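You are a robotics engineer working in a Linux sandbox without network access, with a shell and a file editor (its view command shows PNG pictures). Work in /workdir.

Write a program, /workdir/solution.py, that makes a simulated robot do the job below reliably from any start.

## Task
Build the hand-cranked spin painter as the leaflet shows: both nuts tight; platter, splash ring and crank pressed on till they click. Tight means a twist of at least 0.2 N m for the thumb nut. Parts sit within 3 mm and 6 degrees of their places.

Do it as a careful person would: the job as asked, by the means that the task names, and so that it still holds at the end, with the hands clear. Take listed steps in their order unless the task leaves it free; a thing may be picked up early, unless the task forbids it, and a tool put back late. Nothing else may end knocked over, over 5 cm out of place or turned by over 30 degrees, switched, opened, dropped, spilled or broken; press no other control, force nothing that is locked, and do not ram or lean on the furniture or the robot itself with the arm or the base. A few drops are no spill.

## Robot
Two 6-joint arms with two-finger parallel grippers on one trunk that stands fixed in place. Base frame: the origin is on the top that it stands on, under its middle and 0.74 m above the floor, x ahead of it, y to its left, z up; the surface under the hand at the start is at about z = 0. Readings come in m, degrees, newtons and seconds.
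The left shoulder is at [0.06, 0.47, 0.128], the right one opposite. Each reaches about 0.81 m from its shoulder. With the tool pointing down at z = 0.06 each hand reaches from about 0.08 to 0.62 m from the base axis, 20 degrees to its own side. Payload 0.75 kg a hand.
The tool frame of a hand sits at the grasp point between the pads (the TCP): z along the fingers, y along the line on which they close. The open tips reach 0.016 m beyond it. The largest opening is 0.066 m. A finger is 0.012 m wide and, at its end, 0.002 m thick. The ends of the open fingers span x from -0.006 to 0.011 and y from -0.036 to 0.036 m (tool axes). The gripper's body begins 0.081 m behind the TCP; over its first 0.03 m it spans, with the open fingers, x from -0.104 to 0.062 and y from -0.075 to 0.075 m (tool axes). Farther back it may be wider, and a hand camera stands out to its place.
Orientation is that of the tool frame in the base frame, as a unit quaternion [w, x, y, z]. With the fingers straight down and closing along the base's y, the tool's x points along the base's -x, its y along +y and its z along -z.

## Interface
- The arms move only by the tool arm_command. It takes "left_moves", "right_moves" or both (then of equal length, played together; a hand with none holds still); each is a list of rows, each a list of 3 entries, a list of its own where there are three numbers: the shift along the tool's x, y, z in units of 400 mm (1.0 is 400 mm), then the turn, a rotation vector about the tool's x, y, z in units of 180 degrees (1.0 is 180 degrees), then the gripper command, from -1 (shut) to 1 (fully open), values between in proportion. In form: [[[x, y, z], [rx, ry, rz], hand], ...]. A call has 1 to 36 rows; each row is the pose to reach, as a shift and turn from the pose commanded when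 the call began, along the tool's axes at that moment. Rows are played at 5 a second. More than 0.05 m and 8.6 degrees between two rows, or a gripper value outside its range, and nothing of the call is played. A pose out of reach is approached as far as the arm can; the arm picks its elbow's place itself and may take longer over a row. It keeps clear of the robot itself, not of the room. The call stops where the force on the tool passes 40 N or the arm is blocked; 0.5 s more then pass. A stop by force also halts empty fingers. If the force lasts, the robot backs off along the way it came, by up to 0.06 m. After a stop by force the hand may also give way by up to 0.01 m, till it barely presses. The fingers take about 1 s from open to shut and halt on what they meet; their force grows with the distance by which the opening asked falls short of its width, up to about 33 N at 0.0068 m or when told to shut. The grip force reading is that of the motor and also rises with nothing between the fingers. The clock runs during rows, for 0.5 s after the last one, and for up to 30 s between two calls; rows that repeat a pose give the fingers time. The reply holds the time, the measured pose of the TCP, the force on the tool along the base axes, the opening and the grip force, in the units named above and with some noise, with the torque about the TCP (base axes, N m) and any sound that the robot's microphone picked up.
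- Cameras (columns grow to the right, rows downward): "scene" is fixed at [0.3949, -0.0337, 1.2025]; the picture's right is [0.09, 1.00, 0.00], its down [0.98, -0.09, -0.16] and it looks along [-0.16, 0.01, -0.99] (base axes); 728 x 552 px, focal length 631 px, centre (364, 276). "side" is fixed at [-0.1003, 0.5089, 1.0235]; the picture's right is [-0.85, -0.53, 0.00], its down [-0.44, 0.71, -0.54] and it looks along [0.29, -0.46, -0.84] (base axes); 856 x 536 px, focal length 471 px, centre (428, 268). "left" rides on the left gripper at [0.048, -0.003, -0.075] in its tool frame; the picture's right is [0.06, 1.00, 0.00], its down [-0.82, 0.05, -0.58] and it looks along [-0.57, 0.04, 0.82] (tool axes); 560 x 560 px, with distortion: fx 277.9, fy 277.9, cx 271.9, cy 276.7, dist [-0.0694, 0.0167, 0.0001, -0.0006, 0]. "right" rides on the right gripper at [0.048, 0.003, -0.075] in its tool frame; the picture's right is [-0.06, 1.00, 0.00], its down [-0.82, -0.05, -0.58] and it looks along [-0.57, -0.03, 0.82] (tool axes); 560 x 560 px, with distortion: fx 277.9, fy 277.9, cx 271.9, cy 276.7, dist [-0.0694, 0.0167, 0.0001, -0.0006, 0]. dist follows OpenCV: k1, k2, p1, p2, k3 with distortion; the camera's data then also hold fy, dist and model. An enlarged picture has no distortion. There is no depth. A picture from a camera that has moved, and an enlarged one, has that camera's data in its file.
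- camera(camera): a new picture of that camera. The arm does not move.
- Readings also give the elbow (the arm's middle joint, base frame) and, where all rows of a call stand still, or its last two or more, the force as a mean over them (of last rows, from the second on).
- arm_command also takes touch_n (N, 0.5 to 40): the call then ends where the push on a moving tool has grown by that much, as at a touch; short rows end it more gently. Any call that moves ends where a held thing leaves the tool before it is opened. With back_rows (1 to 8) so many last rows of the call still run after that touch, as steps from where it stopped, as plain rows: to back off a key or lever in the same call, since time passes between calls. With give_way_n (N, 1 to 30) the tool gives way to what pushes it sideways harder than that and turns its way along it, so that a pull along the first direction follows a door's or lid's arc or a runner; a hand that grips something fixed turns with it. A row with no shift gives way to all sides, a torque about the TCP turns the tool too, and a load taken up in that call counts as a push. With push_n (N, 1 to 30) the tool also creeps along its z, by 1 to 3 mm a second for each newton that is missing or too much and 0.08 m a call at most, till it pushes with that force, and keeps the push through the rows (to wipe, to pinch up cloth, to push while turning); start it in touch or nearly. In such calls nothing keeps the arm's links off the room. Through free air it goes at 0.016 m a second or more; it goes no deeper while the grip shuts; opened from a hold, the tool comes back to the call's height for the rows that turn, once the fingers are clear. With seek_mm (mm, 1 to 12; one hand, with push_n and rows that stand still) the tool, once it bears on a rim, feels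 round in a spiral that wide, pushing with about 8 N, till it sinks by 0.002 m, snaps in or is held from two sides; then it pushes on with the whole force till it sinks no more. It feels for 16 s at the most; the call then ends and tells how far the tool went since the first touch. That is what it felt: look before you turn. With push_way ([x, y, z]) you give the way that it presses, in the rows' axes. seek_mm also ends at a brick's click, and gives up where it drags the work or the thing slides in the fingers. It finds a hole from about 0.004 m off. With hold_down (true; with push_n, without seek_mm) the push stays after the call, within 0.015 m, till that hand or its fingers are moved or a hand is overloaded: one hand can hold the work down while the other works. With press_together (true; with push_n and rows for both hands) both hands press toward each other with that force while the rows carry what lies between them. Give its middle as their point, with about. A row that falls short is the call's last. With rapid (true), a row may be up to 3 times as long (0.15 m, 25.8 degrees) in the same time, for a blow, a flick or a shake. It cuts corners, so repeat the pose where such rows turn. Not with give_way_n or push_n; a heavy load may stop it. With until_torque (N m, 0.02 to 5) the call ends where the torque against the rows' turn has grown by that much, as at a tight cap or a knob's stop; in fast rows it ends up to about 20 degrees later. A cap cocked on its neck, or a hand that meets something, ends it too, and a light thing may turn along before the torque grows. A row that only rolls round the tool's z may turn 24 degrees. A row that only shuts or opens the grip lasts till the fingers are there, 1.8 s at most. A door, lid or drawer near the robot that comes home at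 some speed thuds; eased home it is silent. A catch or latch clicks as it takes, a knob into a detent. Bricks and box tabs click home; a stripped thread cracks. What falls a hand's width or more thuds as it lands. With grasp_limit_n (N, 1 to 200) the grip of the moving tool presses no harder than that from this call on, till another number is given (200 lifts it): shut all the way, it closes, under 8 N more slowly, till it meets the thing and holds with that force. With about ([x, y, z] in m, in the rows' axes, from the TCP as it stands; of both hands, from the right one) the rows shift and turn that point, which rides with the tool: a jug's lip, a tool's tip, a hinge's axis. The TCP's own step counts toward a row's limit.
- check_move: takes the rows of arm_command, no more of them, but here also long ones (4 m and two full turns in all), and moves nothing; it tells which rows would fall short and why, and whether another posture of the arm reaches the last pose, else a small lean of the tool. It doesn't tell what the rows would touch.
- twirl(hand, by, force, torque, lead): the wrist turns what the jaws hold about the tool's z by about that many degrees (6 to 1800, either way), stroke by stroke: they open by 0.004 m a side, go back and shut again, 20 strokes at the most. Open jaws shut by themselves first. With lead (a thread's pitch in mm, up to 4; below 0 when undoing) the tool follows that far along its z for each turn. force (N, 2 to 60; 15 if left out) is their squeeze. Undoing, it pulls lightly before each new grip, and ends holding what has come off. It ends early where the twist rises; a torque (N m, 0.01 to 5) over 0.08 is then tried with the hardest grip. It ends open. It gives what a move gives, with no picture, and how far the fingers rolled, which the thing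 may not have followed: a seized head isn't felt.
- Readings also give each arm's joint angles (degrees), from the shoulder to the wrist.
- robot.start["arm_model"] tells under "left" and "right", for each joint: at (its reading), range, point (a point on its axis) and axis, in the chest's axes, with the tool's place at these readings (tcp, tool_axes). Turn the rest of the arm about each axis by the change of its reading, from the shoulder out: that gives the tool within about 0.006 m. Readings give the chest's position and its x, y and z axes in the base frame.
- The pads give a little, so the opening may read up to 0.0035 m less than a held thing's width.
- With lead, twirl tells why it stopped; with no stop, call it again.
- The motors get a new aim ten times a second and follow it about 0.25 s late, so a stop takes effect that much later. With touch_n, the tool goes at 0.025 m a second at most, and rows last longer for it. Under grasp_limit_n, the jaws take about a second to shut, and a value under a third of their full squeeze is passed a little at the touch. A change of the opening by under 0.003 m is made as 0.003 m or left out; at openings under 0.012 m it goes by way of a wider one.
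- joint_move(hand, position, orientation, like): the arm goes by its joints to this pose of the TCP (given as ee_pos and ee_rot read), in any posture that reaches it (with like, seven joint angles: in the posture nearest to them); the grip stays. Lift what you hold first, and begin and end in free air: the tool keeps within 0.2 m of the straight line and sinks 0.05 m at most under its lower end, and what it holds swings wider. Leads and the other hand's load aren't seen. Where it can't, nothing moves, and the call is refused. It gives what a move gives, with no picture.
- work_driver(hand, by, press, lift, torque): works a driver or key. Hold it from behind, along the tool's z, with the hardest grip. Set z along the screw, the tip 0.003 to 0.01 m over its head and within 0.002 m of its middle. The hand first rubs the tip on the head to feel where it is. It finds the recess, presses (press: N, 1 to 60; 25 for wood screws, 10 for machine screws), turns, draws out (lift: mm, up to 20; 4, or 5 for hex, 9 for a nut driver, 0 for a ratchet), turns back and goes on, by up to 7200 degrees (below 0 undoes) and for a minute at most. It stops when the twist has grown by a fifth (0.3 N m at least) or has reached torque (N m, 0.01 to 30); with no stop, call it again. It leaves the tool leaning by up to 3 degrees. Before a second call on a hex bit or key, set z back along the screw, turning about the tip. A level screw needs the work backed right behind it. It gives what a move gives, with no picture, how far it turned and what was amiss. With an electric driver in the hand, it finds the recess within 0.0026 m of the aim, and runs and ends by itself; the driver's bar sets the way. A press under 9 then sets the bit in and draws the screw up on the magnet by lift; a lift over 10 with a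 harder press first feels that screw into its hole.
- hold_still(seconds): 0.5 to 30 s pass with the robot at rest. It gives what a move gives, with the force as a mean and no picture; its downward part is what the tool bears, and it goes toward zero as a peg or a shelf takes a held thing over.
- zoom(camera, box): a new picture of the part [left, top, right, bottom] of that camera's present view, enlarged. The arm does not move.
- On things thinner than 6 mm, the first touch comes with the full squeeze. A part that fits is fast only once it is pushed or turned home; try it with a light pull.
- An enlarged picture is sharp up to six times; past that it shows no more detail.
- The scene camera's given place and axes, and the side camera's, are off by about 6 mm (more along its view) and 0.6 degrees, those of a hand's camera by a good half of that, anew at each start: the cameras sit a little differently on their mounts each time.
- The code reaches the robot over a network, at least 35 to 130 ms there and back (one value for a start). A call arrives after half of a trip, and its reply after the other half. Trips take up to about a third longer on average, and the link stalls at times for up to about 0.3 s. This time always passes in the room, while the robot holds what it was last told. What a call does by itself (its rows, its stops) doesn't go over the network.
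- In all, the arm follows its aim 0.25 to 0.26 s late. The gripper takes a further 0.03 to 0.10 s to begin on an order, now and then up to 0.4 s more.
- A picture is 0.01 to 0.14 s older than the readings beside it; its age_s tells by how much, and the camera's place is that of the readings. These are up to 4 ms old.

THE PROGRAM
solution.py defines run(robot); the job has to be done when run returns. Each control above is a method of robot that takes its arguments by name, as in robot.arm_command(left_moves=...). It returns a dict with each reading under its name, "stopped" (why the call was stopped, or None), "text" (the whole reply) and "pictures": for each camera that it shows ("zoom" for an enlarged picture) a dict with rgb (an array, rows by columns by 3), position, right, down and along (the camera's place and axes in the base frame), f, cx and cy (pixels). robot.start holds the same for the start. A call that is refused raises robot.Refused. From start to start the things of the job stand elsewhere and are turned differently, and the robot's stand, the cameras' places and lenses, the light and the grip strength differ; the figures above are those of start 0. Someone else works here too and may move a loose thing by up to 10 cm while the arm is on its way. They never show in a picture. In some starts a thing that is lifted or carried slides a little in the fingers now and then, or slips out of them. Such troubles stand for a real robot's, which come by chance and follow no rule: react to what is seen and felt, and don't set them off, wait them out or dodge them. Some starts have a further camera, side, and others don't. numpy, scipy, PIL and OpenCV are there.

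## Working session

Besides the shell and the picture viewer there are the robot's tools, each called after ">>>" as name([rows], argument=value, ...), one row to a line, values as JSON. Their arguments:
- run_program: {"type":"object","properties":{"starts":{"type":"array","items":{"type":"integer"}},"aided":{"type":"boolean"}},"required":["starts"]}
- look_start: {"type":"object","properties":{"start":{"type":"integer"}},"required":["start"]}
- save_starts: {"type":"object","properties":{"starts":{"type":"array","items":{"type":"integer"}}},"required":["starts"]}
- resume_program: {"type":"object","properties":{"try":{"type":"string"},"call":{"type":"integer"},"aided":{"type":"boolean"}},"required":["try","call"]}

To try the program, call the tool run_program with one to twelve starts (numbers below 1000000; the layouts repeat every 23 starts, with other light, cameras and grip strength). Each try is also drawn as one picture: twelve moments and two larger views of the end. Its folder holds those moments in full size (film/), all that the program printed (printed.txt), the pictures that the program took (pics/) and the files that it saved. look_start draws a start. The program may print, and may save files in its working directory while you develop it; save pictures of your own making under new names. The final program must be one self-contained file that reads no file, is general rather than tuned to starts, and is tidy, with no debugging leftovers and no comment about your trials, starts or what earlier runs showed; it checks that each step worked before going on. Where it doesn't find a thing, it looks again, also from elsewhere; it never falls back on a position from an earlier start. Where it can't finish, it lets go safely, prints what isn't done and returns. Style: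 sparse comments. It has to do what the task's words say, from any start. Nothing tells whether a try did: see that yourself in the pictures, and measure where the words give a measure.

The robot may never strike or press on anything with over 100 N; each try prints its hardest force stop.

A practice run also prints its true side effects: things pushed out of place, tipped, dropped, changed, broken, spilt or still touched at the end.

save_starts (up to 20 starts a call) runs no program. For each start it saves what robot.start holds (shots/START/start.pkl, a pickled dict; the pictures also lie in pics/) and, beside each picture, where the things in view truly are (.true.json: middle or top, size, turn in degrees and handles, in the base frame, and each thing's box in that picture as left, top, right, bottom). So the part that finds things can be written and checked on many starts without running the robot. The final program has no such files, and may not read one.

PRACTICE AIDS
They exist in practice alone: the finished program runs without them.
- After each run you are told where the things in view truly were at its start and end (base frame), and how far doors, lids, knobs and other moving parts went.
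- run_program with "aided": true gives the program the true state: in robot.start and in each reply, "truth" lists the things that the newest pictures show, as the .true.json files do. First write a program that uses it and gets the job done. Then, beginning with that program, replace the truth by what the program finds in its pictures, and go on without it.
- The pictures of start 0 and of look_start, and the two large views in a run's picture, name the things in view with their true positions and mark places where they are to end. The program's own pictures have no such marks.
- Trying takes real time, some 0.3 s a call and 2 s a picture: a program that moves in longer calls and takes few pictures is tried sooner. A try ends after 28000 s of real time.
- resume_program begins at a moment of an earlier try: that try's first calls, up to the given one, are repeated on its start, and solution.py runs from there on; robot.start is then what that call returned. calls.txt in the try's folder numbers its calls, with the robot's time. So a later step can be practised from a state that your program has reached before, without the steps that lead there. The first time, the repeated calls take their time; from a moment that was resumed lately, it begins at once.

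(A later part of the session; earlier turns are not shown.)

```bash
cd /workdir; cat src/a_core.py src/a_solids.py
```

```text
"""Builds the spin painter in the order of its leaflet.

The arms and cameras are first calibrated on the table's texture. Each part is
then found by fitting its shape to pictures, measured again in the hand, fitted,
and checked before the next one is fetched. Units: metres and radians.
"""
import collections
import contextlib
import copy
import functools
import itertools

import cv2
import numpy as np
from numpy.linalg import inv
from scipy.sparse.csgraph import dijkstra
from scipy.spatial import ConvexHull
from scipy.spatial.transform import Rotation

MM = 1e-3
DEG = np.pi / 180
UP = np.array([0.0, 0.0, 1.0])


class Failed(Exception):
    """A step did not work."""


# ---------------------------------------------------------------- geometry

def shift(x=0.0, y=0.0, z=0.0):
    T = np.eye(4)
    T[:3, 3] = x, y, z
    return T


def turn(axis, angle):
    """Rotation about axis 0, 1 or 2; a stack of them for an array of angles."""
    T = np.zeros(np.shape(angle) + (4, 4))
    i, j = (axis + 1) % 3, (axis + 2) % 3
    T[..., 3, 3] = T[..., axis, axis] = 1
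    T[..., i, i] = T[..., j, j] = np.cos(angle)
    T[..., j, i] = np.sin(angle)
    T[..., i, j] = -np.sin(angle)
    return T


def frame(R, p):
    T = np.eye(4)
    T[:3, :3], T[:3, 3] = R, p
    return T


def twist(v):
    return frame(cv2.Rodrigues(np.array(v[3:6], float))[0], v[:3])


def rotvec(T):
    return Rotation.from_matrix(T[:3, :3]).as_rotvec()


def difference(goal, T):
    """Shift and turn from a pose to a goal, in the base's axes."""
    return np.r_[goal[:3, 3] - T[:3, 3], rotvec(goal @ inv(T))]


def apply(T, points):
    return np.asarray(points) @ T[:3, :3].T + T[:3, 3]


def flat(x, y, z=0.0, yaw=0.0):
    return shift(x, y, z) @ turn(2, yaw)


def yaw_of(T):
    return np.arctan2(T[1, 0], T[0, 0])


def wrap(angle, period=2 * np.pi):
    return (angle + period / 2) % period - period / 2


def norm(v):
    return np.linalg.norm(v, axis=-1)


def unit(v):
    return v / np.maximum(norm(v), 1e-12)[..., None]


def tool_pose(p, yaw, pitch=0.0):
    """Fingers down, camera looking towards yaw, fingers leaning that way by pitch."""
    return flat(*p, yaw) @ turn(1, np.pi - pitch)


class Picture:
    """A picture with its lens and the camera's pose."""

    def __init__(self, data, source):
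        self.source, self.rgb = source, data["rgb"]
        self.f, self.centre = data["f"], np.array([data["cx"], data["cy"]]) - 0.5
        self.dist = np.array(data.get("dist", np.zeros(5)), float)
        self.size = np.array(self.rgb.shape[1::-1])
        axes = np.array([data["right"], data["down"], data["along"]]).T
        self.given = frame(Rotation.from_matrix(axes).as_matrix(), data["position"])
        self.T, self.joints, self.table, self.masks = self.given, None, None, []

    def tones(self):
        return cv2.GaussianBlur(np.log(self.rgb.astype(np.float32) + 20), (0, 0), 0.7)

    @property
    def blinds(self):
        """The robot's own pieces that stand in the view."""
        return placed(self.masks, self.T)

    @property
    def eye(self):
        return self.T[:3, 3]

    def project(self, points):
        Y = (points - self.eye) @ self.T[:3, :3]
        x, y = np.moveaxis(Y[..., :2] / np.maximum(Y[..., 2:], 1e-3), -1, 0)
        k1, k2, p1, p2 = self.dist[:4]
        r = np.minimum(x * x + y * y, 3)
        g = 1 + k1 * r + k2 * r * r
        return self.centre + self.f * np.stack([x * g + 2 * p1 * x * y + p2 * (r + 2 * x * x),
                                                y * g + 2 * p2 * x * y + p1 * (r + 2 * y * y)], -1)

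    def rays(self, uv):
        """Directions, in the camera's frame, of these pixels."""
        n = (np.reshape(uv, (-1, 1, 2)) - self.centre) / self.f
        n = cv2.undistortPointsIter(n, np.eye(3), self.dist, None, None, (3, 20, 1e-9))
        return np.c_[n[:, 0], np.ones(len(n))]

    def ground(self, uv, z=0.0):
        return on_plane(self.T, self.rays(uv), z)

    def inside(self, uv, margin=3):
        return np.all((uv > margin) & (uv < self.size - 1 - margin), -1)


def on_plane(T, rays, z=0.0):
    d = rays @ T[:3, :3].T
    return T[:3, 3] + d * ((z - T[2, 3]) / np.minimum(d[:, 2], -1e-3))[:, None]


def sample(image, uv):
    grid = np.reshape(uv, (len(uv), -1, 2)).astype(np.float32)
    out = cv2.remap(image, grid, None, cv2.INTER_LINEAR, borderMode=cv2.BORDER_REPLICATE)
    return out.reshape(np.shape(uv)[:-1] + image.shape[2:])



# ---------------------------------------------------------------- solids

def circle(radius, n=None):
    a = np.linspace(0, 2 * np.pi, (n or int(np.clip(3 * radius, 20, 96))) + 1)
    return radius * np.c_[np.cos(a), np.sin(a)]


def polygon(radius, sides, phase=0.0):
    """A regular outline with its flats at this radius, in pieces of about 2 mm."""
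    a = np.linspace(0, 2 * np.pi, sides + 1) + phase * DEG
    corners = radius / np.cos(np.pi / sides) * np.c_[np.cos(a), np.sin(a)]
    pieces = int(norm(corners[1] - corners[0]) / 2.3)
    return np.concatenate([np.linspace(p, q, pieces, False) for p, q in zip(corners, corners[1:])] + [corners[:1]])


def loop(outline, z):
    points = np.c_[outline, np.full(len(outline), z)]
    return np.stack([points[:-1], points[1:]], 1)


def line(a, b, n):
    points = np.linspace(a, b, n + 1)
    return np.stack([points[:-1], points[1:]], 1)


def teeth(count, tip):
    """Flanks of a gear's teeth, the first tooth along x."""
    widths = (1.2, 1.4, 1.2, 0.5) if count < 20 else (2.0, 1.75, 1.3, 0.6)
    flank = np.c_[tip - np.array([4.6, 3.2, 1.7, 0.1]), widths]
    tooth = np.concatenate([loop(flank, 0), loop(flank * (1, -1), 0), loop([[tip, -0.4], [tip, 0.4]], 0)])
    return np.concatenate([apply(turn(2, 2 * np.pi * k / count), tooth) for k in range(count)])


class Solid:
    """A piece of a shape: its edges, what it hides and how far points are from it."""

    SKIN = 0.2 * MM
    at = np.eye(4)

    def moved(self, T):
        other = copy.copy(self)
        other.at = T @ self.at
        return other

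    def edges(self, eye):
        return apply(self.at, self.own_edges(apply(inv(self.at), eye)))

    def own_edges(self, eye):
        return self.lines

    def showing(self, *loops):
        """The same solid, with only these outlines (mm), each at its height, for edges."""
        self.lines = np.concatenate([loop(outline, z) for outline, z in loops]) * MM
        return self

    def hides(self, points, eye):
        back = inv(self.at)
        start = apply(back, points)
        return self.crosses(start, apply(back, eye) - start)

    def distance(self, points):
        return self.gap(apply(inv(self.at), points))


class Round(Solid):
    """A cylinder about z, in mm; it may be bored, bevelled at the top, or toothed."""

    def __init__(self, radius, low, high, bore=0.0, bevel=0.0, x=0.0, count=0):
        self.at, self.toothed = shift(x * MM), count > 0
        self.radius, self.low, self.high, self.bore, self.bevel = np.array([radius, low, high, bore, bevel]) * MM
        if count:
            lines = [teeth(count, radius) + (0, 0, high)]
        else:
            lines = [loop(circle(radius), z) for z in (low, high - bevel)]
        if bevel:
            lines.append(loop(circle(radius - bevel), high))
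        if bore:
            lines += [loop(circle(bore), z) for z in (low, high)]
        self.lines = np.concatenate(lines) * MM
        self.core = np.concatenate([loop(circle(bore + (radius - bore) * k, 12), low + (high - low) * h)[:, 0]
                                    for k, h in ((0.4, 0.9), (0.65, 0.5))]) * MM
        self.hull = np.concatenate([loop(circle(radius), z)[::2, 0] for z in
                                    np.linspace(low, high, 2 + int((high - low) / 12))]) * MM

    def own_edges(self, eye):
        away = norm(eye[:2])
        if self.toothed or self.high - self.low < 5 * MM or away < 1.5 * self.radius:
            return self.lines
        n = 1 + int((self.high - self.low) / (1.5 * MM))
        sides = [self.radius * np.array([np.cos(a), np.sin(a)])
                 for a in np.arctan2(eye[1], eye[0]) + np.array([-1, 1]) * np.arccos(self.radius / away)]
        return np.concatenate([self.lines] + [line([*p, self.low], [*p, self.high - self.bevel], n) for p in sides])

    def crosses(self, start, way):
        ends = np.array([[self.low + self.SKIN], [self.high - self.bevel - self.SKIN]])
        t = np.sort(np.clip((ends - start[:, 2]) / (way[:, 2] + 1e-12), 0, 1), 0)
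        p, d = start[:, :2], way[:, :2]
        nearest = np.clip(-(p * d).sum(1) / ((d * d).sum(1) + 1e-12), t[0], t[1])
        r = norm(p + d * np.stack([nearest, t[0], t[1]])[..., None])
        outer = self.radius - (5.5 * MM if self.toothed else self.SKIN)
        return (t[1] > t[0]) & (r[0] < outer) & (r[1:].max(0) > self.bore + self.SKIN)

    def gap(self, points):
        r, z = norm(points[..., :2]), points[..., 2]
        across = np.maximum(r - self.radius, self.bore - r) if self.bore else r - self.radius
        along = np.maximum(self.low - z, z - self.high)
        return np.hypot(across.clip(0), along.clip(0)) + np.maximum(across, along).clip(max=0)


class Convex(Solid):
    """The hull of some corners, in mm."""

    def __init__(self, corners):
        self.hull = np.array(corners) * MM
        self.planes = np.unique(ConvexHull(self.hull).equations.round(7), axis=0)

    def crosses(self, start, way):
        slope = way @ self.planes[:, :3].T + 1e-12
        t = -(start @ self.planes[:, :3].T + self.planes[:, 3] + self.SKIN) / slope
        return np.where(slope < 0, t, 0).max(1).clip(0) < np.where(slope > 0, t, 1).min(1).clip(max=1)

    def gap(self, points):
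        beyond = points @ self.planes[:, :3].T + self.planes[:, 3]
        return beyond.max(-1)


class Block(Convex):
    """A box between two corners, in mm, with round holes (x, radius) along its middle."""

    def __init__(self, low, high, holes=()):
        corners = np.array(list(itertools.product(*zip(low, high))), float)
        super().__init__(corners)
        self.lines = np.concatenate(
            [line(a, b, int(np.clip(norm(a - b) / 2.5, 3, 40))) for a, b in itertools.combinations(corners, 2)
             if np.count_nonzero(a - b) == 1] +
            [loop(circle(r) + (x, 0), high[2]) for x, r in holes]) * MM
        shares = np.array(list(itertools.product(np.linspace(0.1, 0.9, 8), (0.2, 0.5, 0.8), [0.8])))
        self.core = (corners[0] + (corners[-1] - corners[0]) * shares) * MM
        self.hull = self.lines[::2, 0]


def box(low, high):
    return Convex(list(itertools.product(*zip(low, high))))


def placed(solids, T):
    return [solid.moved(T) for solid in solids]


def hull(solids):
    return np.concatenate([apply(solid.at, solid.hull) for solid in solids])


def in_sight(picture, points, solids):
    seen = picture.inside(picture.project(points)) & ((points - picture.eye) @ picture.T[:3, 2] > 0.02)
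    for solid in solids:
        if seen.any():
            seen[seen] = ~solid.hides(points[seen], picture.eye)
    return seen
```

```bash
cd /workdir; cat src/b_arm.py
```

```text
# ---------------------------------------------------------------- arms

PINCH = shift(3.5 * MM, 0, 16.5 * MM)
FINGER = [Convex([(-2, -0.5, 18), (10, -0.5, 19), (-2, 2.5, 17), (10, 2.5, 18),
                  (-23, 7, -55), (28, 7, -55), (-23, 33, -55), (28, 33, -55)]),
          box((-23, 6, -90), (34, 45, -50))]
HAND = [box((-36, -76, -150), (36, 76, -80)), box((-115, -30, -170), (64, 30, -80)),
        box((30, -22, -90), (64, 22, -70)), Round(45, -240, -140)]
UPPER_ARM, FOREARM = box((-15, -50, 0), (60, 50, 300)), Round(38, -40, 300)


def fingers(width):
    """Both fingers, in the tool's frame."""
    one = placed(FINGER, shift(y=width / 2))
    return one + placed(one, np.diag([1.0, -1.0, 1.0, 1.0]))


def reachable(q):
    return np.isfinite(q).all()


class Arm:
    """One arm. Joint vectors are as the motors read them; poses are the true ones."""

    UPPER, FORE, HAND = np.array([0.0595, 0.0, 0.3]), 0.3, 0.1997
    OPEN = 0.066
    LOW = np.array([-170, -95, 8, -170, 15, -168]) * DEG
    HIGH = np.array([170, 66, 170, 170, 120, 168]) * DEG
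    STIFFNESS = np.array([55, 265, 240, 65, 70, 10])
    PROBES = np.r_[np.zeros((1, 6)), 1e-5 * np.eye(6)]
    CUBE = np.array(list(itertools.product(np.linspace(-1, 1, 9), repeat=3)))

    def __init__(self, robot, side):
        self.robot, self.side = robot, side
        model = robot.start["arm_model"][side]
        self.shoulder = np.round(np.add(model["point"][1], robot.start["chest position"]), 3)
        s = np.sign(model["axis"][0][2])
        self.signs = np.array([s, 1, 1, s, 1, s])
        self.error = np.zeros(20)
        self.read(robot.start)
        self.aim, self.grip, self.adrift = self.q.copy(), 1.0, True
        self.slack = np.zeros(6)
        self.lens = Picture(robot.start["pictures"][side], side)
        self.mount = inv(self.chain(self.q)[-1]) @ self.lens.given

    def chain(self, q):
        """Frames of shoulder, elbow, wrist and tool."""
        q = np.asarray(q)
        shoulder = shift(*self.shoulder) @ turn(2, q[..., 0]) @ turn(1, q[..., 1])
        elbow = shoulder @ shift(*self.UPPER) @ turn(1, q[..., 2])
        wrist = elbow @ shift(z=self.FORE) @ turn(2, q[..., 3]) @ turn(1, q[..., 4])
        return shoulder, elbow, wrist, wrist @ turn(2, q[..., 5]) @ shift(z=self.HAND)

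    def solve(self, T):
        """Joints of the ideal arm for poses; not a number where there are none."""
        w = T[..., :3, 3] - self.HAND * T[..., :3, 2] - self.shoulder
        a, d = norm(self.UPPER), norm(w)
        d = np.where((d > 0.05) & (d < a + self.FORE), d, np.nan)
        bend = np.arctan2(self.UPPER[0], self.UPPER[2])
        q1 = np.arctan2(w[..., 1], w[..., 0])
        q2 = np.arccos(w[..., 2] / d) - np.arccos((a * a + d * d - self.FORE ** 2) / (2 * a * d)) - bend
        q3 = np.arccos((d * d - a * a - self.FORE ** 2) / (2 * a * self.FORE)) + bend
        R = turn(1, -q2 - q3) @ turn(2, -q1) @ T
        return np.stack([q1, q2, q3, np.arctan2(R[..., 1, 2], R[..., 0, 2]),
                         np.arccos(R[..., 2, 2].clip(-1, 1)), np.arctan2(R[..., 2, 1], -R[..., 2, 0])], -1)

    @staticmethod
    def levers(q):
        """How gravity bears on shoulder, elbow and wrist."""
        hand = np.sin(q[..., 1] + q[..., 2] + q[..., 4])
        fore = np.sin(q[..., 1] + q[..., 2]) + hand / 3
        return np.stack([0 * hand, 1.5 * np.sin(q[..., 1] + 0.2) + fore, fore, 0 * hand, hand, 0 * hand], -1)

    def bias(self, q, error=None):
        """What the joints truly stand at beyond their readings: offsets and sag."""
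        e = self.error if error is None else error
        return e[:6] + self.levers(q) * (0, e[12], e[13], 0, e[14], 0)

    def friction(self, q):
        """How far an aim must lead its joint before that moves."""
        return np.array([0.2, 0.12 + 0.2 * self.levers(q)[1], 0.4, 0.15, 0.15, 0.2]) * DEG

    def lead(self, q, way):
        return q + np.sign(way) * self.friction(q) - self.levers(q) * (0, 0.6, 0.5, 0, 0.5, 0) * DEG

    def stand(self, error=None):
        """How the arm's foot sits differently from its model."""
        e = self.error if error is None else error
        return shift(*self.shoulder) @ twist([*e[15:], 0]) @ shift(*-self.shoulder)

    def tool(self, q=None, error=None):
        q = self.q if q is None else q
        return self.stand(error) @ self.chain(q + self.bias(q, error))[-1]

    def camera(self, q=None, error=None):
        e = self.error if error is None else error
        return self.tool(q, e) @ twist(e[6:12]) @ self.mount

    def joints(self, T):
        """Readings at which the tool truly has these poses; not a number where it cannot."""
        q = self.solve(inv(self.stand()) @ T)
        q = q - self.bias(q - self.error[:6])
        return np.where(self.allows(q)[..., None], q, np.nan)

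    def allows(self, q):
        return np.all((q > self.LOW) & (q < self.HIGH), -1)

    def read(self, reply):
        self.reply = reply
        w, x, y, z = reply[self.side + "_ee_rot"]
        T = frame(Rotation.from_quat([x, y, z, w]).as_matrix(), reply[self.side + "_ee_pos"])
        q = np.delete(reply[self.side + "_joint angles"], 2) * self.signs * DEG
        F = self.chain(q + self.PROBES)[-1]
        J = (F[1:, :3, 3] - F[0, :3, 3]).T / 1e-5
        # The place is read more finely than the angles, so it corrects them.
        self.q = q + J.T @ np.linalg.solve(J @ J.T + 0.01 * np.eye(3), T[:3, 3] - F[0, :3, 3])
        self.width = reply[self.side + "_grip_width"]
        self.force = np.array(reply.get(self.side + "_mean force", reply[self.side + "_force"]))
        self.twist = -T[:3, 2] @ reply[self.side + "_ft_torque"]
        return reply

    def play(self, path, grip=None, **options):
        """Sends the motors' aims through these joint vectors, one a row."""
        if not reachable(path):
            raise Failed("a pose is out of reach")
        self.grip = self.grip if grip is None else grip
        aim, q = self.aim, self.q
        for k in range(0, len(path), 36):
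            rows = [[(D[:3, 3] / 0.4).tolist(), (rotvec(D) / np.pi).tolist(), float(self.grip)]
                    for D in inv(self.chain(self.aim)[-1]) @ self.chain(path[k:k + 36])[-1]]
            reply = self.read(self.robot.arm_command(**{self.side + "_moves": rows}, **options))
            self.aim = np.array(path[k:k + 36][-1])
            if reply["stopped"]:
                self.aim, self.adrift = self.q.copy(), True
                break
        band, moved = self.friction(self.q), self.q - q
        self.slack = np.where(abs(moved) > 0.15 * DEG, np.sign(moved) * band,
                              np.clip(self.slack + self.aim - aim - moved, -band, band))
        return reply

    def rows(self, waypoints, last, step=0.035, angle=7.5 * DEG):
        """Joint vectors from `last` through the waypoints, a row apart."""
        path = []
        for q in waypoints:
            F = self.chain(np.linspace(last, q, 9))[-1]
            metres = 8 * norm(np.diff(F[:, :3, 3], axis=0)).max()
            turned = 8 * max(norm(rotvec(inv(a) @ b)) for a, b in zip(F, F[1:]))
            n = int(np.ceil(max(metres / step, turned / angle, 1e-6)))
            path += list(np.linspace(last, q, n + 1)[1:])
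            last = q
        return path

    def anchor(self):
        """Makes the aim known again after a call was cut short."""
        if self.adrift:
            self.aim, self.adrift = self.lead(self.q, 0), False
            T = self.chain(self.aim)[-1]
            self.read(self.robot.joint_move(hand=self.side, position=T[:3, 3].tolist(),
                                            orientation=np.roll(Rotation.from_matrix(T[:3, :3]).as_quat(), 1).tolist()))

    def travel(self, waypoints, grip=None):
        self.anchor()
        aims, way = [], np.zeros(6)
        for last, q in zip([self.q, *waypoints], waypoints):
            way = np.where(abs(q - last) > 0.05 * DEG, q - last, way)
            aims.append(self.lead(q, way))
        return self.play(self.rows(aims, self.aim), grip)

    def rates(self, at):
        """How a frame on the tool moves with the joints, and the joints with a pure shift of the aim."""
        true, ideal = (np.array([difference(T, F[0]) for T in F[1:]]).T / 1e-5
                       for F in (self.tool(self.q + self.PROBES) @ at, self.chain(self.q + self.PROBES)[-1]))
        return true, np.linalg.inv(ideal)[:, :3]

    def shifted(self, shifts):
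        """Aims that keep the present one's orientation, which the robot follows only in coarse steps."""
        return self.solve(np.array([shift(*d) for d in shifts]) @ self.chain(self.aim)[-1])

    def glide(self, goal, at):
        """Brings a frame that rides with the tool to a point, allowing for the slack of each joint."""
        J, per_shift = self.rates(at)
        best = wanted = goal - (self.tool() @ at)[:3, 3]
        band = self.friction(self.q)
        for span in (6 * MM, 1.5 * MM, 0.4 * MM):
            shifts = best + span * self.CUBE
            pull = self.slack + shifts @ per_shift.T
            misses = (pull - pull.clip(-band, band)) @ J[:3].T - wanted
            best = shifts[(norm(misses * (1, 1, 0.4)) ** 2 + 0.002 * norm(shifts - wanted) ** 2).argmin()]
        self.play(self.shifted(np.linspace(0, best, 2 + int(norm(best) / 0.012))[1:]))

    def move_by(self, *ways, **options):
        """Shifts the aim, through these offsets from where it is, whatever the tool meets."""
        J, per_shift = self.rates(PINCH)
        corners = np.linalg.solve(J[:3] @ per_shift, np.array([(0, 0, 0), *ways]).T).T
        shifts = [d for a, b in zip(corners, corners[1:]) for d in np.linspace(a, b, 2 + int(norm(b - a) / 0.006))[1:]]
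        return self.play(self.shifted(shifts), **options)

    def roll(self, to, step, **options):
        """Turns the last joint alone, by a step a row."""
        rows = 2 + int(abs(to - self.aim[5]) / step)
        return self.play(np.linspace(self.aim, [*self.aim[:5], to], rows)[1:], **options)

    def bear(self, q, at, force):
        """Aims at which the joints stand at q while a frame on the tool pushes with this force."""
        give = self.rates(at)[0][:3].T @ force / self.STIFFNESS
        return self.lead(q, np.where(abs(give) > 0.1 * DEG, give, 0)) + give

    def opening(self, width):
        return float(np.clip(2 * width / self.OPEN - 1, -1, 1))

    def fouls_body(self, q):
        D = inv(self.chain(self.aim)[-1]) @ self.chain(q)[-1]
        row = [(D[:3, 3] / 0.4).tolist(), (rotvec(D) / np.pi).tolist(), self.grip]
        return "short" in self.robot.check_move(**{self.side + "_moves": [row]})["text"]

    def solids(self):
        shoulder, elbow, _, tool = self.stand() @ np.array(self.chain(self.q + self.bias(self.q)))
        return [UPPER_ARM.moved(shoulder), FOREARM.moved(elbow), *placed(HAND + fingers(self.width), tool)]

    def look(self, box=None):
        if box is None:
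            data = self.robot.camera(camera=self.side)["pictures"][self.side]
        else:
            data = self.robot.zoom(camera=self.side, box=[int(b) for b in box])["pictures"]["zoom"]
        picture = Picture(data, self.side)
        picture.joints = self.solve(picture.given @ inv(self.mount))
        picture.masks = placed(fingers(self.width), inv(twist(self.error[6:12]) @ self.mount))
        picture.T = self.camera(picture.joints)
        return picture
```

```bash
cd /workdir; cat src/c_calib.py src/d_fit.py src/e_kinds.py
```

```text
# ---------------------------------------------------------------- calibration

def landmarks(picture):
    """Marks on the table top, found in a view straightened onto it."""
    cell = 0.7 * MM
    reach = 1.6 * picture.eye[2] if picture.joints is not None else 3.0
    border = picture.ground(np.array(list(itertools.product((0, 0.5, 1), repeat=2))) * picture.size)
    low = np.maximum(np.maximum(border.min(0), picture.eye - reach)[:2], (-0.15, -0.7))
    high = np.minimum(np.minimum(border.max(0), picture.eye + reach)[:2], (0.7, 0.7))
    if np.any(high - low < 0.03):
        return None
    grid = np.stack(np.meshgrid(*map(np.arange, low, high, (cell, cell)), [0.0], indexing="ij"), -1)[:, :, 0]
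    uv = picture.project(grid)
    image = cv2.GaussianBlur(sample(picture.rgb, uv), (0, 0), 1.0).astype(np.float32) + 8
    usable = picture.inside(uv) & (image.max(2) > 75) & (norm((grid - picture.eye)[..., :2]) < reach)
    if usable.sum() < 1000:
        return None
    hue = np.diff(np.log(image), axis=2)
    grey = np.clip(250 * norm((hue - np.median(hue[usable], 0)) * (1.5, 1)), 0, 255).astype(np.uint8)
    mask = cv2.erode(usable.astype(np.uint8), np.ones((11, 11)))
    keys, looks = cv2.SIFT_create(700, contrastThreshold=0.015, enable_precise_upscale=True).detectAndCompute(grey, mask)
    if len(keys) < 10:
        return None
    places = low + cell * np.array([k.pt[::-1] for k in keys])
    return places, looks, picture.rays(picture.project(np.c_[places, np.zeros(len(places))]))


def shared_marks(a, b):
    pairs = np.array([(m.queryIdx, m.trainIdx) for m, n in cv2.BFMatcher().knnMatch(a[1], b[1], k=2)
                      if m.distance < 0.8 * n.distance], int).reshape(-1, 2)
    pairs = pairs[norm(a[0][pairs[:, 0]] - b[0][pairs[:, 1]]) < 0.08]
    if len(pairs) < 10:
        return None
    H, good = cv2.findHomography(a[0][pairs[:, 0]] / MM, b[0][pairs[:, 1]] / MM, cv2.RANSAC, 0.8)
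    if H is None or good.sum() < 10:
        return None
    pairs = pairs[good.ravel() > 0]
    pairs = pairs[::1 + len(pairs) // 40]
    return a[2][pairs[:, 0]], b[2][pairs[:, 1]]


class Calibration:
    """Joint offsets and camera poses that make all views of the table agree."""

    ARM = np.r_[[3 * DEG] * 6, [3 * MM] * 3, [0.4 * DEG] * 3, [0.1 * DEG] * 3, 7 * MM, 7 * MM, 3 * MM, [0.5 * DEG] * 2]
    FIXED = np.r_[[6 * MM] * 3, [0.6 * DEG] * 3]

    def __init__(self, arms, fixed):
        self.arms = arms
        self.spread = np.concatenate([self.ARM] * len(arms) + [self.FIXED] * len(fixed))
        ends = np.cumsum([0] + [len(self.ARM)] * len(arms) + [len(self.FIXED)] * len(fixed))
        self.slots = dict(zip([*arms, *fixed], map(slice, ends, ends[1:])))
        self.values = np.zeros(len(self.spread))
        self.views, self.links = [], []

    def pose(self, picture, values=None):
        own = (self.values if values is None else values)[self.slots[picture.source]]
        if picture.source in self.arms:
            return self.arms[picture.source].camera(picture.joints, own)
        return picture.given @ twist(own)

    def add(self, picture):
        marks = landmarks(picture)
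        if marks is None:
            return
        for k, (other, theirs) in enumerate(self.views):
            if picture.source in self.arms or other.source != picture.source:
                shared = shared_marks(marks, theirs)
                if shared:
                    self.links.append((len(self.views), k, *shared))
        self.views.append((picture, marks))

    def gaps(self, values):
        poses = [self.pose(picture, values) for picture, _ in self.views]
        return np.concatenate([on_plane(poses[i], a) - on_plane(poses[j], b)
                               for i, j, a, b in self.links])[:, :2].ravel() / (0.5 * MM)

    def solve(self):
        """Returns, for each arm, how many of its views agree with another one."""
        if not self.links:
            return dict.fromkeys(self.arms, 0)
        x = self.values / self.spread
        for scale in (40, 20, 10, 5, 2.5, 1.5, 1, 1, 1):
            r = self.gaps(x * self.spread)
            J = np.array([self.gaps((x + d) * self.spread) - r for d in 1e-4 * np.eye(len(x))]) / 1e-4
            weighted = J / (1 + (r / scale) ** 2)
            x -= np.linalg.solve(weighted @ J.T + np.eye(len(x)), weighted @ r + x)
        self.values = x * self.spread
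        for side, arm in self.arms.items():
            arm.error = self.values[self.slots[side]]
        for picture, _ in self.views:
            picture.T = self.pose(picture)
        pieces = np.split(np.abs(self.gaps(self.values)), np.cumsum([2 * len(a) for _, _, a, _ in self.links]))
        agreed = {k for link, r in zip(self.links, pieces) if np.median(r) < 1.5 for k in link[:2]}
        return {side: sum(self.views[k][0].source == side for k in agreed) for side in self.arms}



# ---------------------------------------------------------------- fitting shapes to pictures

def outline(solids, picture, others=()):
    """The pieces of edge that a picture shows, with their pixels and normals there."""
    pieces = np.concatenate([solid.edges(picture.eye) for solid in solids])
    pieces = pieces[in_sight(picture, pieces.mean(1), [*solids, *others, *picture.blinds])]
    ends = picture.project(pieces)
    return pieces.mean(1), unit(ends[:, 1] - ends[:, 0])[:, ::-1] * (1, -1)


def nudge(pivot, step):
    return pivot @ twist(step) @ inv(pivot)


def pixel_shifts(picture, points, pivot, spread):
    uv = picture.project(points)
    return uv, np.array([picture.project(apply(nudge(pivot, row), points)) - uv
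                         for row in np.diag(1e-3 * spread)]) * 1e3


def contrast(across, along):
    return np.maximum(across - along, 0) / (across + along + 0.07 ** 2)


def search(solids, T, picture, pivot, spread, others=()):
    """Tries a grid of small moves about the pivot. Returns the best pose, its score and the grid's steps."""
    points, normals = outline(placed(solids, T), picture, others)
    if len(points) < 10:
        return T, 0.0, spread
    every = 1 + len(points) // 160
    uv, shifts = pixel_shifts(picture, points[::every], pivot, spread)
    reach, cell = norm(shifts).mean(1), 1.0
    while np.prod(2 * np.floor(reach / cell) + 1) > 2500:
        cell *= 1.15
    counts = np.floor(reach / cell)
    grid = np.stack(np.meshgrid(*[np.arange(-n, n + 1) / max(n, 1) for n in counts]), -1).reshape(-1, 6)
    room = np.abs(shifts).sum(0) + 4 * cell
    low = np.maximum((uv - room).min(0), 0).astype(int)
    crop = picture.tones[low[1]:int((uv + room)[:, 1].max()), low[0]:int((uv + room)[:, 0].max())]
    if min(crop.shape[:2]) < 4 * cell:
        return T, 0.0, spread
    crop = cv2.resize(crop, None, fx=1 / cell, fy=1 / cell, interpolation=cv2.INTER_AREA)
    gx, gy = cv2.Sobel(crop, -1, 1, 0, scale=0.25), cv2.Sobel(crop, -1, 0, 1, scale=0.25)
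    xx, xy, yy = (gx * gx).sum(2), (gx * gy).sum(2), (gy * gy).sum(2)
    angles = np.arange(8, dtype=np.float32)[:, None, None] * np.pi / 8
    across = (xx + yy + (xx - yy) * np.cos(2 * angles)) / 2 + xy * np.sin(2 * angles)
    maps = contrast(across, xx + yy - across) * np.minimum(0.6 + across ** 2 / (across ** 2 + 0.002), 1.4)
    bins = np.round(np.arctan2(*normals[::every].T[::-1]) * 8 / np.pi).astype(int) % 8
    at = ((uv - low + 0.5 + np.tensordot(grid, shifts, 1)) / cell).astype(int)
    scores = maps[bins, at[..., 1].clip(0, len(xx) - 1), at[..., 0].clip(0, xx.shape[1] - 1)].mean(1)
    scores *= 1 - 0.04 * (grid ** 2).sum(1)
    return nudge(pivot, grid[scores.argmax()] * spread) @ T, scores.max(), spread / np.maximum(counts, 1)


def nearest_edges(picture, uv, normals, window):
    """How far along each normal the likeliest edge lies, and how clear it is."""
    steps = np.arange(-window - 1, window + 1.01, 0.25)
    spots = uv[:, None] + steps[:, None] * normals[:, None]
    a, b, c = (sample(picture.tones, spots + k * normals[:, None, ::-1] * (1, -1)) for k in (-1, 0, 1))
    across = norm((a + b + c)[:, 8:] - (a + b + c)[:, :-8]) ** 2 / 9
    peak = np.pad((across[:, 1:-1] >= across[:, 2:]) & (across[:, 1:-1] >= across[:, :-2]), ((0, 0), (1, 1)))
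    clear = peak * contrast(across, norm(a - c)[:, 4:-4] ** 2) * np.exp(-(steps[4:-4] / window) ** 2)
    return steps[4:-4][clear.argmax(1)], clear.max(1)


def refine(solids, T, pictures, pivot, spread, others=(), windows=(4, 3, 2, 2)):
    """Draws the shape's edges onto the pictures'. Returns the pose and the share of edges that were met."""
    x, start = np.zeros(6), T
    for window in windows:
        rows = []
        for picture in pictures:
            points, normals = outline(placed(solids, T), picture, others)
            if len(points) >= 10:
                uv, shifts = pixel_shifts(picture, points, pivot, spread)
                rows.append(((shifts * normals).sum(2).T, *nearest_edges(picture, uv, normals, window)))
        if not rows:
            return start, 0.0
        J, gaps, clear = map(np.concatenate, zip(*rows))
        weighted = J.T * clear / (1 + (2.5 * gaps / window) ** 2) * min(1, 100 / len(gaps))
        x += np.linalg.solve(weighted @ J + 4 * np.eye(6), weighted @ gaps - 4 * x)
        T = nudge(pivot, x * spread) @ start
    return T, clear.mean()


def match(solids, T, picture, spread, pivot=None, others=()):
    """Finds a shape within `spread` (three shifts, three turns about the pivot) of a pose."""
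    spread = np.array(spread, float)
    at = shift(*T[:3, 3]) if pivot is None else pivot
    found, _, steps = search(solids, T, picture, at, spread, others)
    at = shift(*found[:3, 3]) if pivot is None else pivot
    found = search(solids, found, picture, at, np.minimum(2 * steps, spread), others)[0]
    return refine(solids, found, [picture], at, spread, others)


# ---------------------------------------------------------------- the kit

SMALL, MEDIUM, LARGE, POST = -58.8, -13.5, 66.8, 145.0


def lying(height, slope=0.0, side=1):
    return shift(z=height * MM) @ turn(1, slope * DEG) @ turn(0, side * np.pi / 2)


def inverted(height):
    return shift(z=height * MM) @ turn(0, np.pi)


class Kind:
    """A sort of part: z up from its underside, x along it. It looks alike every `period` degrees."""

    def __init__(self, name, paints, solids, period=0, rests=(), coloured=None):
        self.name, self.paints, self.solids, self.period = name, paints.split(), solids, period * DEG
        self.coloured = solids[:coloured]
        points = hull(self.coloured)
        self.coloured_hull = points[ConvexHull(points).vertices]
        self.rests = list(rests) or [np.eye(4)]
        self.hull = hull(solids)
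        self.height, self.radius = self.hull[:, 2].max(), norm(self.hull[:, :2]).max()


def gear(count, *steps):
    heights = [10] + [top for _, top in steps]
    return [Round(1.25 * count + 2.3, 0, 10, count=count)] + [
        Round(radius, low, top, bevel=1) for (radius, top), low in zip(steps, heights)]


BASE = Kind("base", "brown", [Block((-165, -62.3, 0), (165, 62.3, 16.5))]
            + [Round(3, 18, 47, bevel=1, x=x) for x in (SMALL, MEDIUM, LARGE)]
            + [Round(4, 18, 76, bevel=1, x=x) for x in (-POST, POST)], 360, coloured=1)
COLLAR = Kind("axle collar", "white", [Round(10, 0, 8, bore=3.35)])
SMALL_GEAR = Kind("small gear", "blue", gear(12, (9.95, 26), (5.9, 50), (4, 60)), 30)
MEDIUM_GEAR = Kind("medium gear", "red", gear(24, (10, 26)), 15)
LARGE_GEAR = Kind("large gear", "yellow", gear(40, (12, 26), (7, 40), (4, 52)), 9)
SPACER = Kind("long spacer", "black", [Round(11, 0, 35, bore=4.45)])
BRIDGE = Kind("bridge plate", "white", [Block((-163, -24, 0), (163, 24, 8), [(-POST, 4.7), (POST, 4.7), (LARGE, 7.7)]),
                                        Round(12, 8, 17, bore=6.6, x=SMALL)], 360, [shift(z=12 * MM), np.eye(4)], 1)
WASHER = Kind("washer", "white", [Round(12, 0, 2, bore=4.35)], 0, [shift(z=13 * MM)])
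NUT = Kind("thumb nut", "brass", [Round(13.1, 2.8, 13.2).showing(
    (polygon(13, 12, 15), 2.8), (polygon(13, 12, 15), 13.2), (circle(4.3), 13.2))], 30)
TUB = Kind("splash tub", "pink", [Round(62, 0, 56, bore=58.85), Round(58.85, 0, 4, bore=15), Round(15.7, 4, 11, bore=12.55)])
PLATTER = Kind("platter", "black sheen", [Round(39.8, 12, 16, bevel=1), Block((-17, -17, 16), (17, 17, 24)),
                                    Block((-15, -15, 24), (15, 15, 26))], 90)
CANVAS = Kind("small blank canvas", "cream", [Block((-24.9, -24.9, 0), (24.9, 24.9, 17.5))], 90)
RING = Kind("splash ring", "white", [Round(66.1, 0, 9, bore=46.2), Round(49.4, 9, 22, bore=46.2)])
CRANK = Kind("crank", "green", [Round(12, 0, 14, bore=4.15), Block((10, -6.8, 0), (46.3, 6.8, 6.3)),
                                Round(8, 6.3, 33, bevel=1.5, x=38)], 360,
             [lying(12, 6), lying(12, 6, -1), np.eye(4)], 2)
WASHER_REST = Kind("washer rest", "brown", [Block((-45, -16, 0), (45, 16, 5))]
                   + [Block((x - 5, -16, 5), (x + 5, 16, 13)) for x in (-26, 26)], 180)
BRIDGE_REST = Kind("bridge rest", "brown", [Block((-94, -8, 0), (94, 8, 4))]
                   + [Block((x - 6, -22, 0), (x + 6, 22, 12)) for x in (-100, 100)], 180)
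LEAFLET = placed([Block((0, -210, 0), (0.5, 210, 305))], turn(1, 30 * DEG))


class Grip:
    """Where the fingertips pinch a part (mm), and the part's width there."""

    def __init__(self, width, z, x=0.0, y=0.0, yaws=(0, 180), force=20):
        self.width, self.place, self.yaws, self.force = width * MM, np.array([x, y, z]) * MM, yaws, force
        self.opening = min(self.width + 12 * MM, Arm.OPEN)

    def tools(self):
        """Poses of the tool in the part's frame."""
        return [tool_pose(self.place + 5 * MM * abs(np.sin(pitch)) * UP, yaw * DEG, pitch) @ inv(PINCH)
                for yaw in self.yaws for pitch in np.arange(-60, 61, 10) * DEG]


GRIPS = {
    COLLAR: [Grip(20, 2.8, yaws=[0])],
    SMALL_GEAR: [Grip(19.9, 15, yaws=[0, 15])],
    MEDIUM_GEAR: [Grip(20, 14, yaws=[0], force=30)],
    LARGE_GEAR: [Grip(24, 14, yaws=[0], force=30)],
    SPACER: [Grip(22, 20, yaws=[0])],
    BRIDGE: [Grip(48, 1.5, force=200)],
    WASHER: [Grip(24, -2.5, yaws=[0], force=12)],
    NUT: [Grip(26, 2.5, x=-3.5, yaws=[0])],
    TUB: [Grip(31.4, 5.5, yaws=[0], force=200)],
    PLATTER: [Grip(34, 17.5, yaws=[0], force=200)],
    CANVAS: [Grip(49.8, 5, yaws=[0], force=12)],
    RING: [Grip(3.2, 11, y=47.8, force=200)],
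    CRANK: [Grip(24, 5, force=200), Grip(16, 22, x=38, yaws=[90, -90], force=200)],
}


class Seat:
    """A part's place on the base (mm): where it ends, at what height it meets its host, how far the hand may lean."""

    def __init__(self, kind, x, z, mouth, host=BASE, lean=62, yaw=0, period=None):
        self.kind, self.host, self.depth, self.lean = kind, host, (mouth - z) * MM, lean * DEG
        self.at, self.period = flat(x * MM, 0, z * MM, yaw * DEG), period * DEG if period else kind.period


SEATS = [*(Seat(COLLAR, x, 18, 47) for x in (SMALL, MEDIUM, LARGE)),
         Seat(SMALL_GEAR, SMALL, 26, 47), Seat(MEDIUM_GEAR, MEDIUM, 26, 47), Seat(LARGE_GEAR, LARGE, 26, 47),
         *(Seat(SPACER, x, 18, 76) for x in (-POST, POST)),
         Seat(BRIDGE, 0, 53, 77),
         *(Seat(WASHER, x, 61, 76) for x in (-POST, POST)),
         *(Seat(NUT, x, 63, 76, lean=5) for x in (-POST, POST)),
         Seat(TUB, SMALL, 61, 70, BRIDGE), Seat(PLATTER, SMALL, 76.5, 86, SMALL_GEAR, lean=15),
         Seat(CANVAS, SMALL, 92.5, 102.5, PLATTER), Seat(RING, SMALL, 111, 117, TUB, lean=15, yaw=90, period=180),
         Seat(CRANK, LARGE, 66, 78, LARGE_GEAR, lean=15)]
KIT = collections.Counter([BASE, *(seat.kind for seat in SEATS)])
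STACKS = [{WASHER, WASHER_REST}, {BRIDGE, BRIDGE_REST}]
MESHES = {MEDIUM_GEAR: SMALL_GEAR, LARGE_GEAR: MEDIUM_GEAR}
PRESSED = {PLATTER, RING, CRANK}
```

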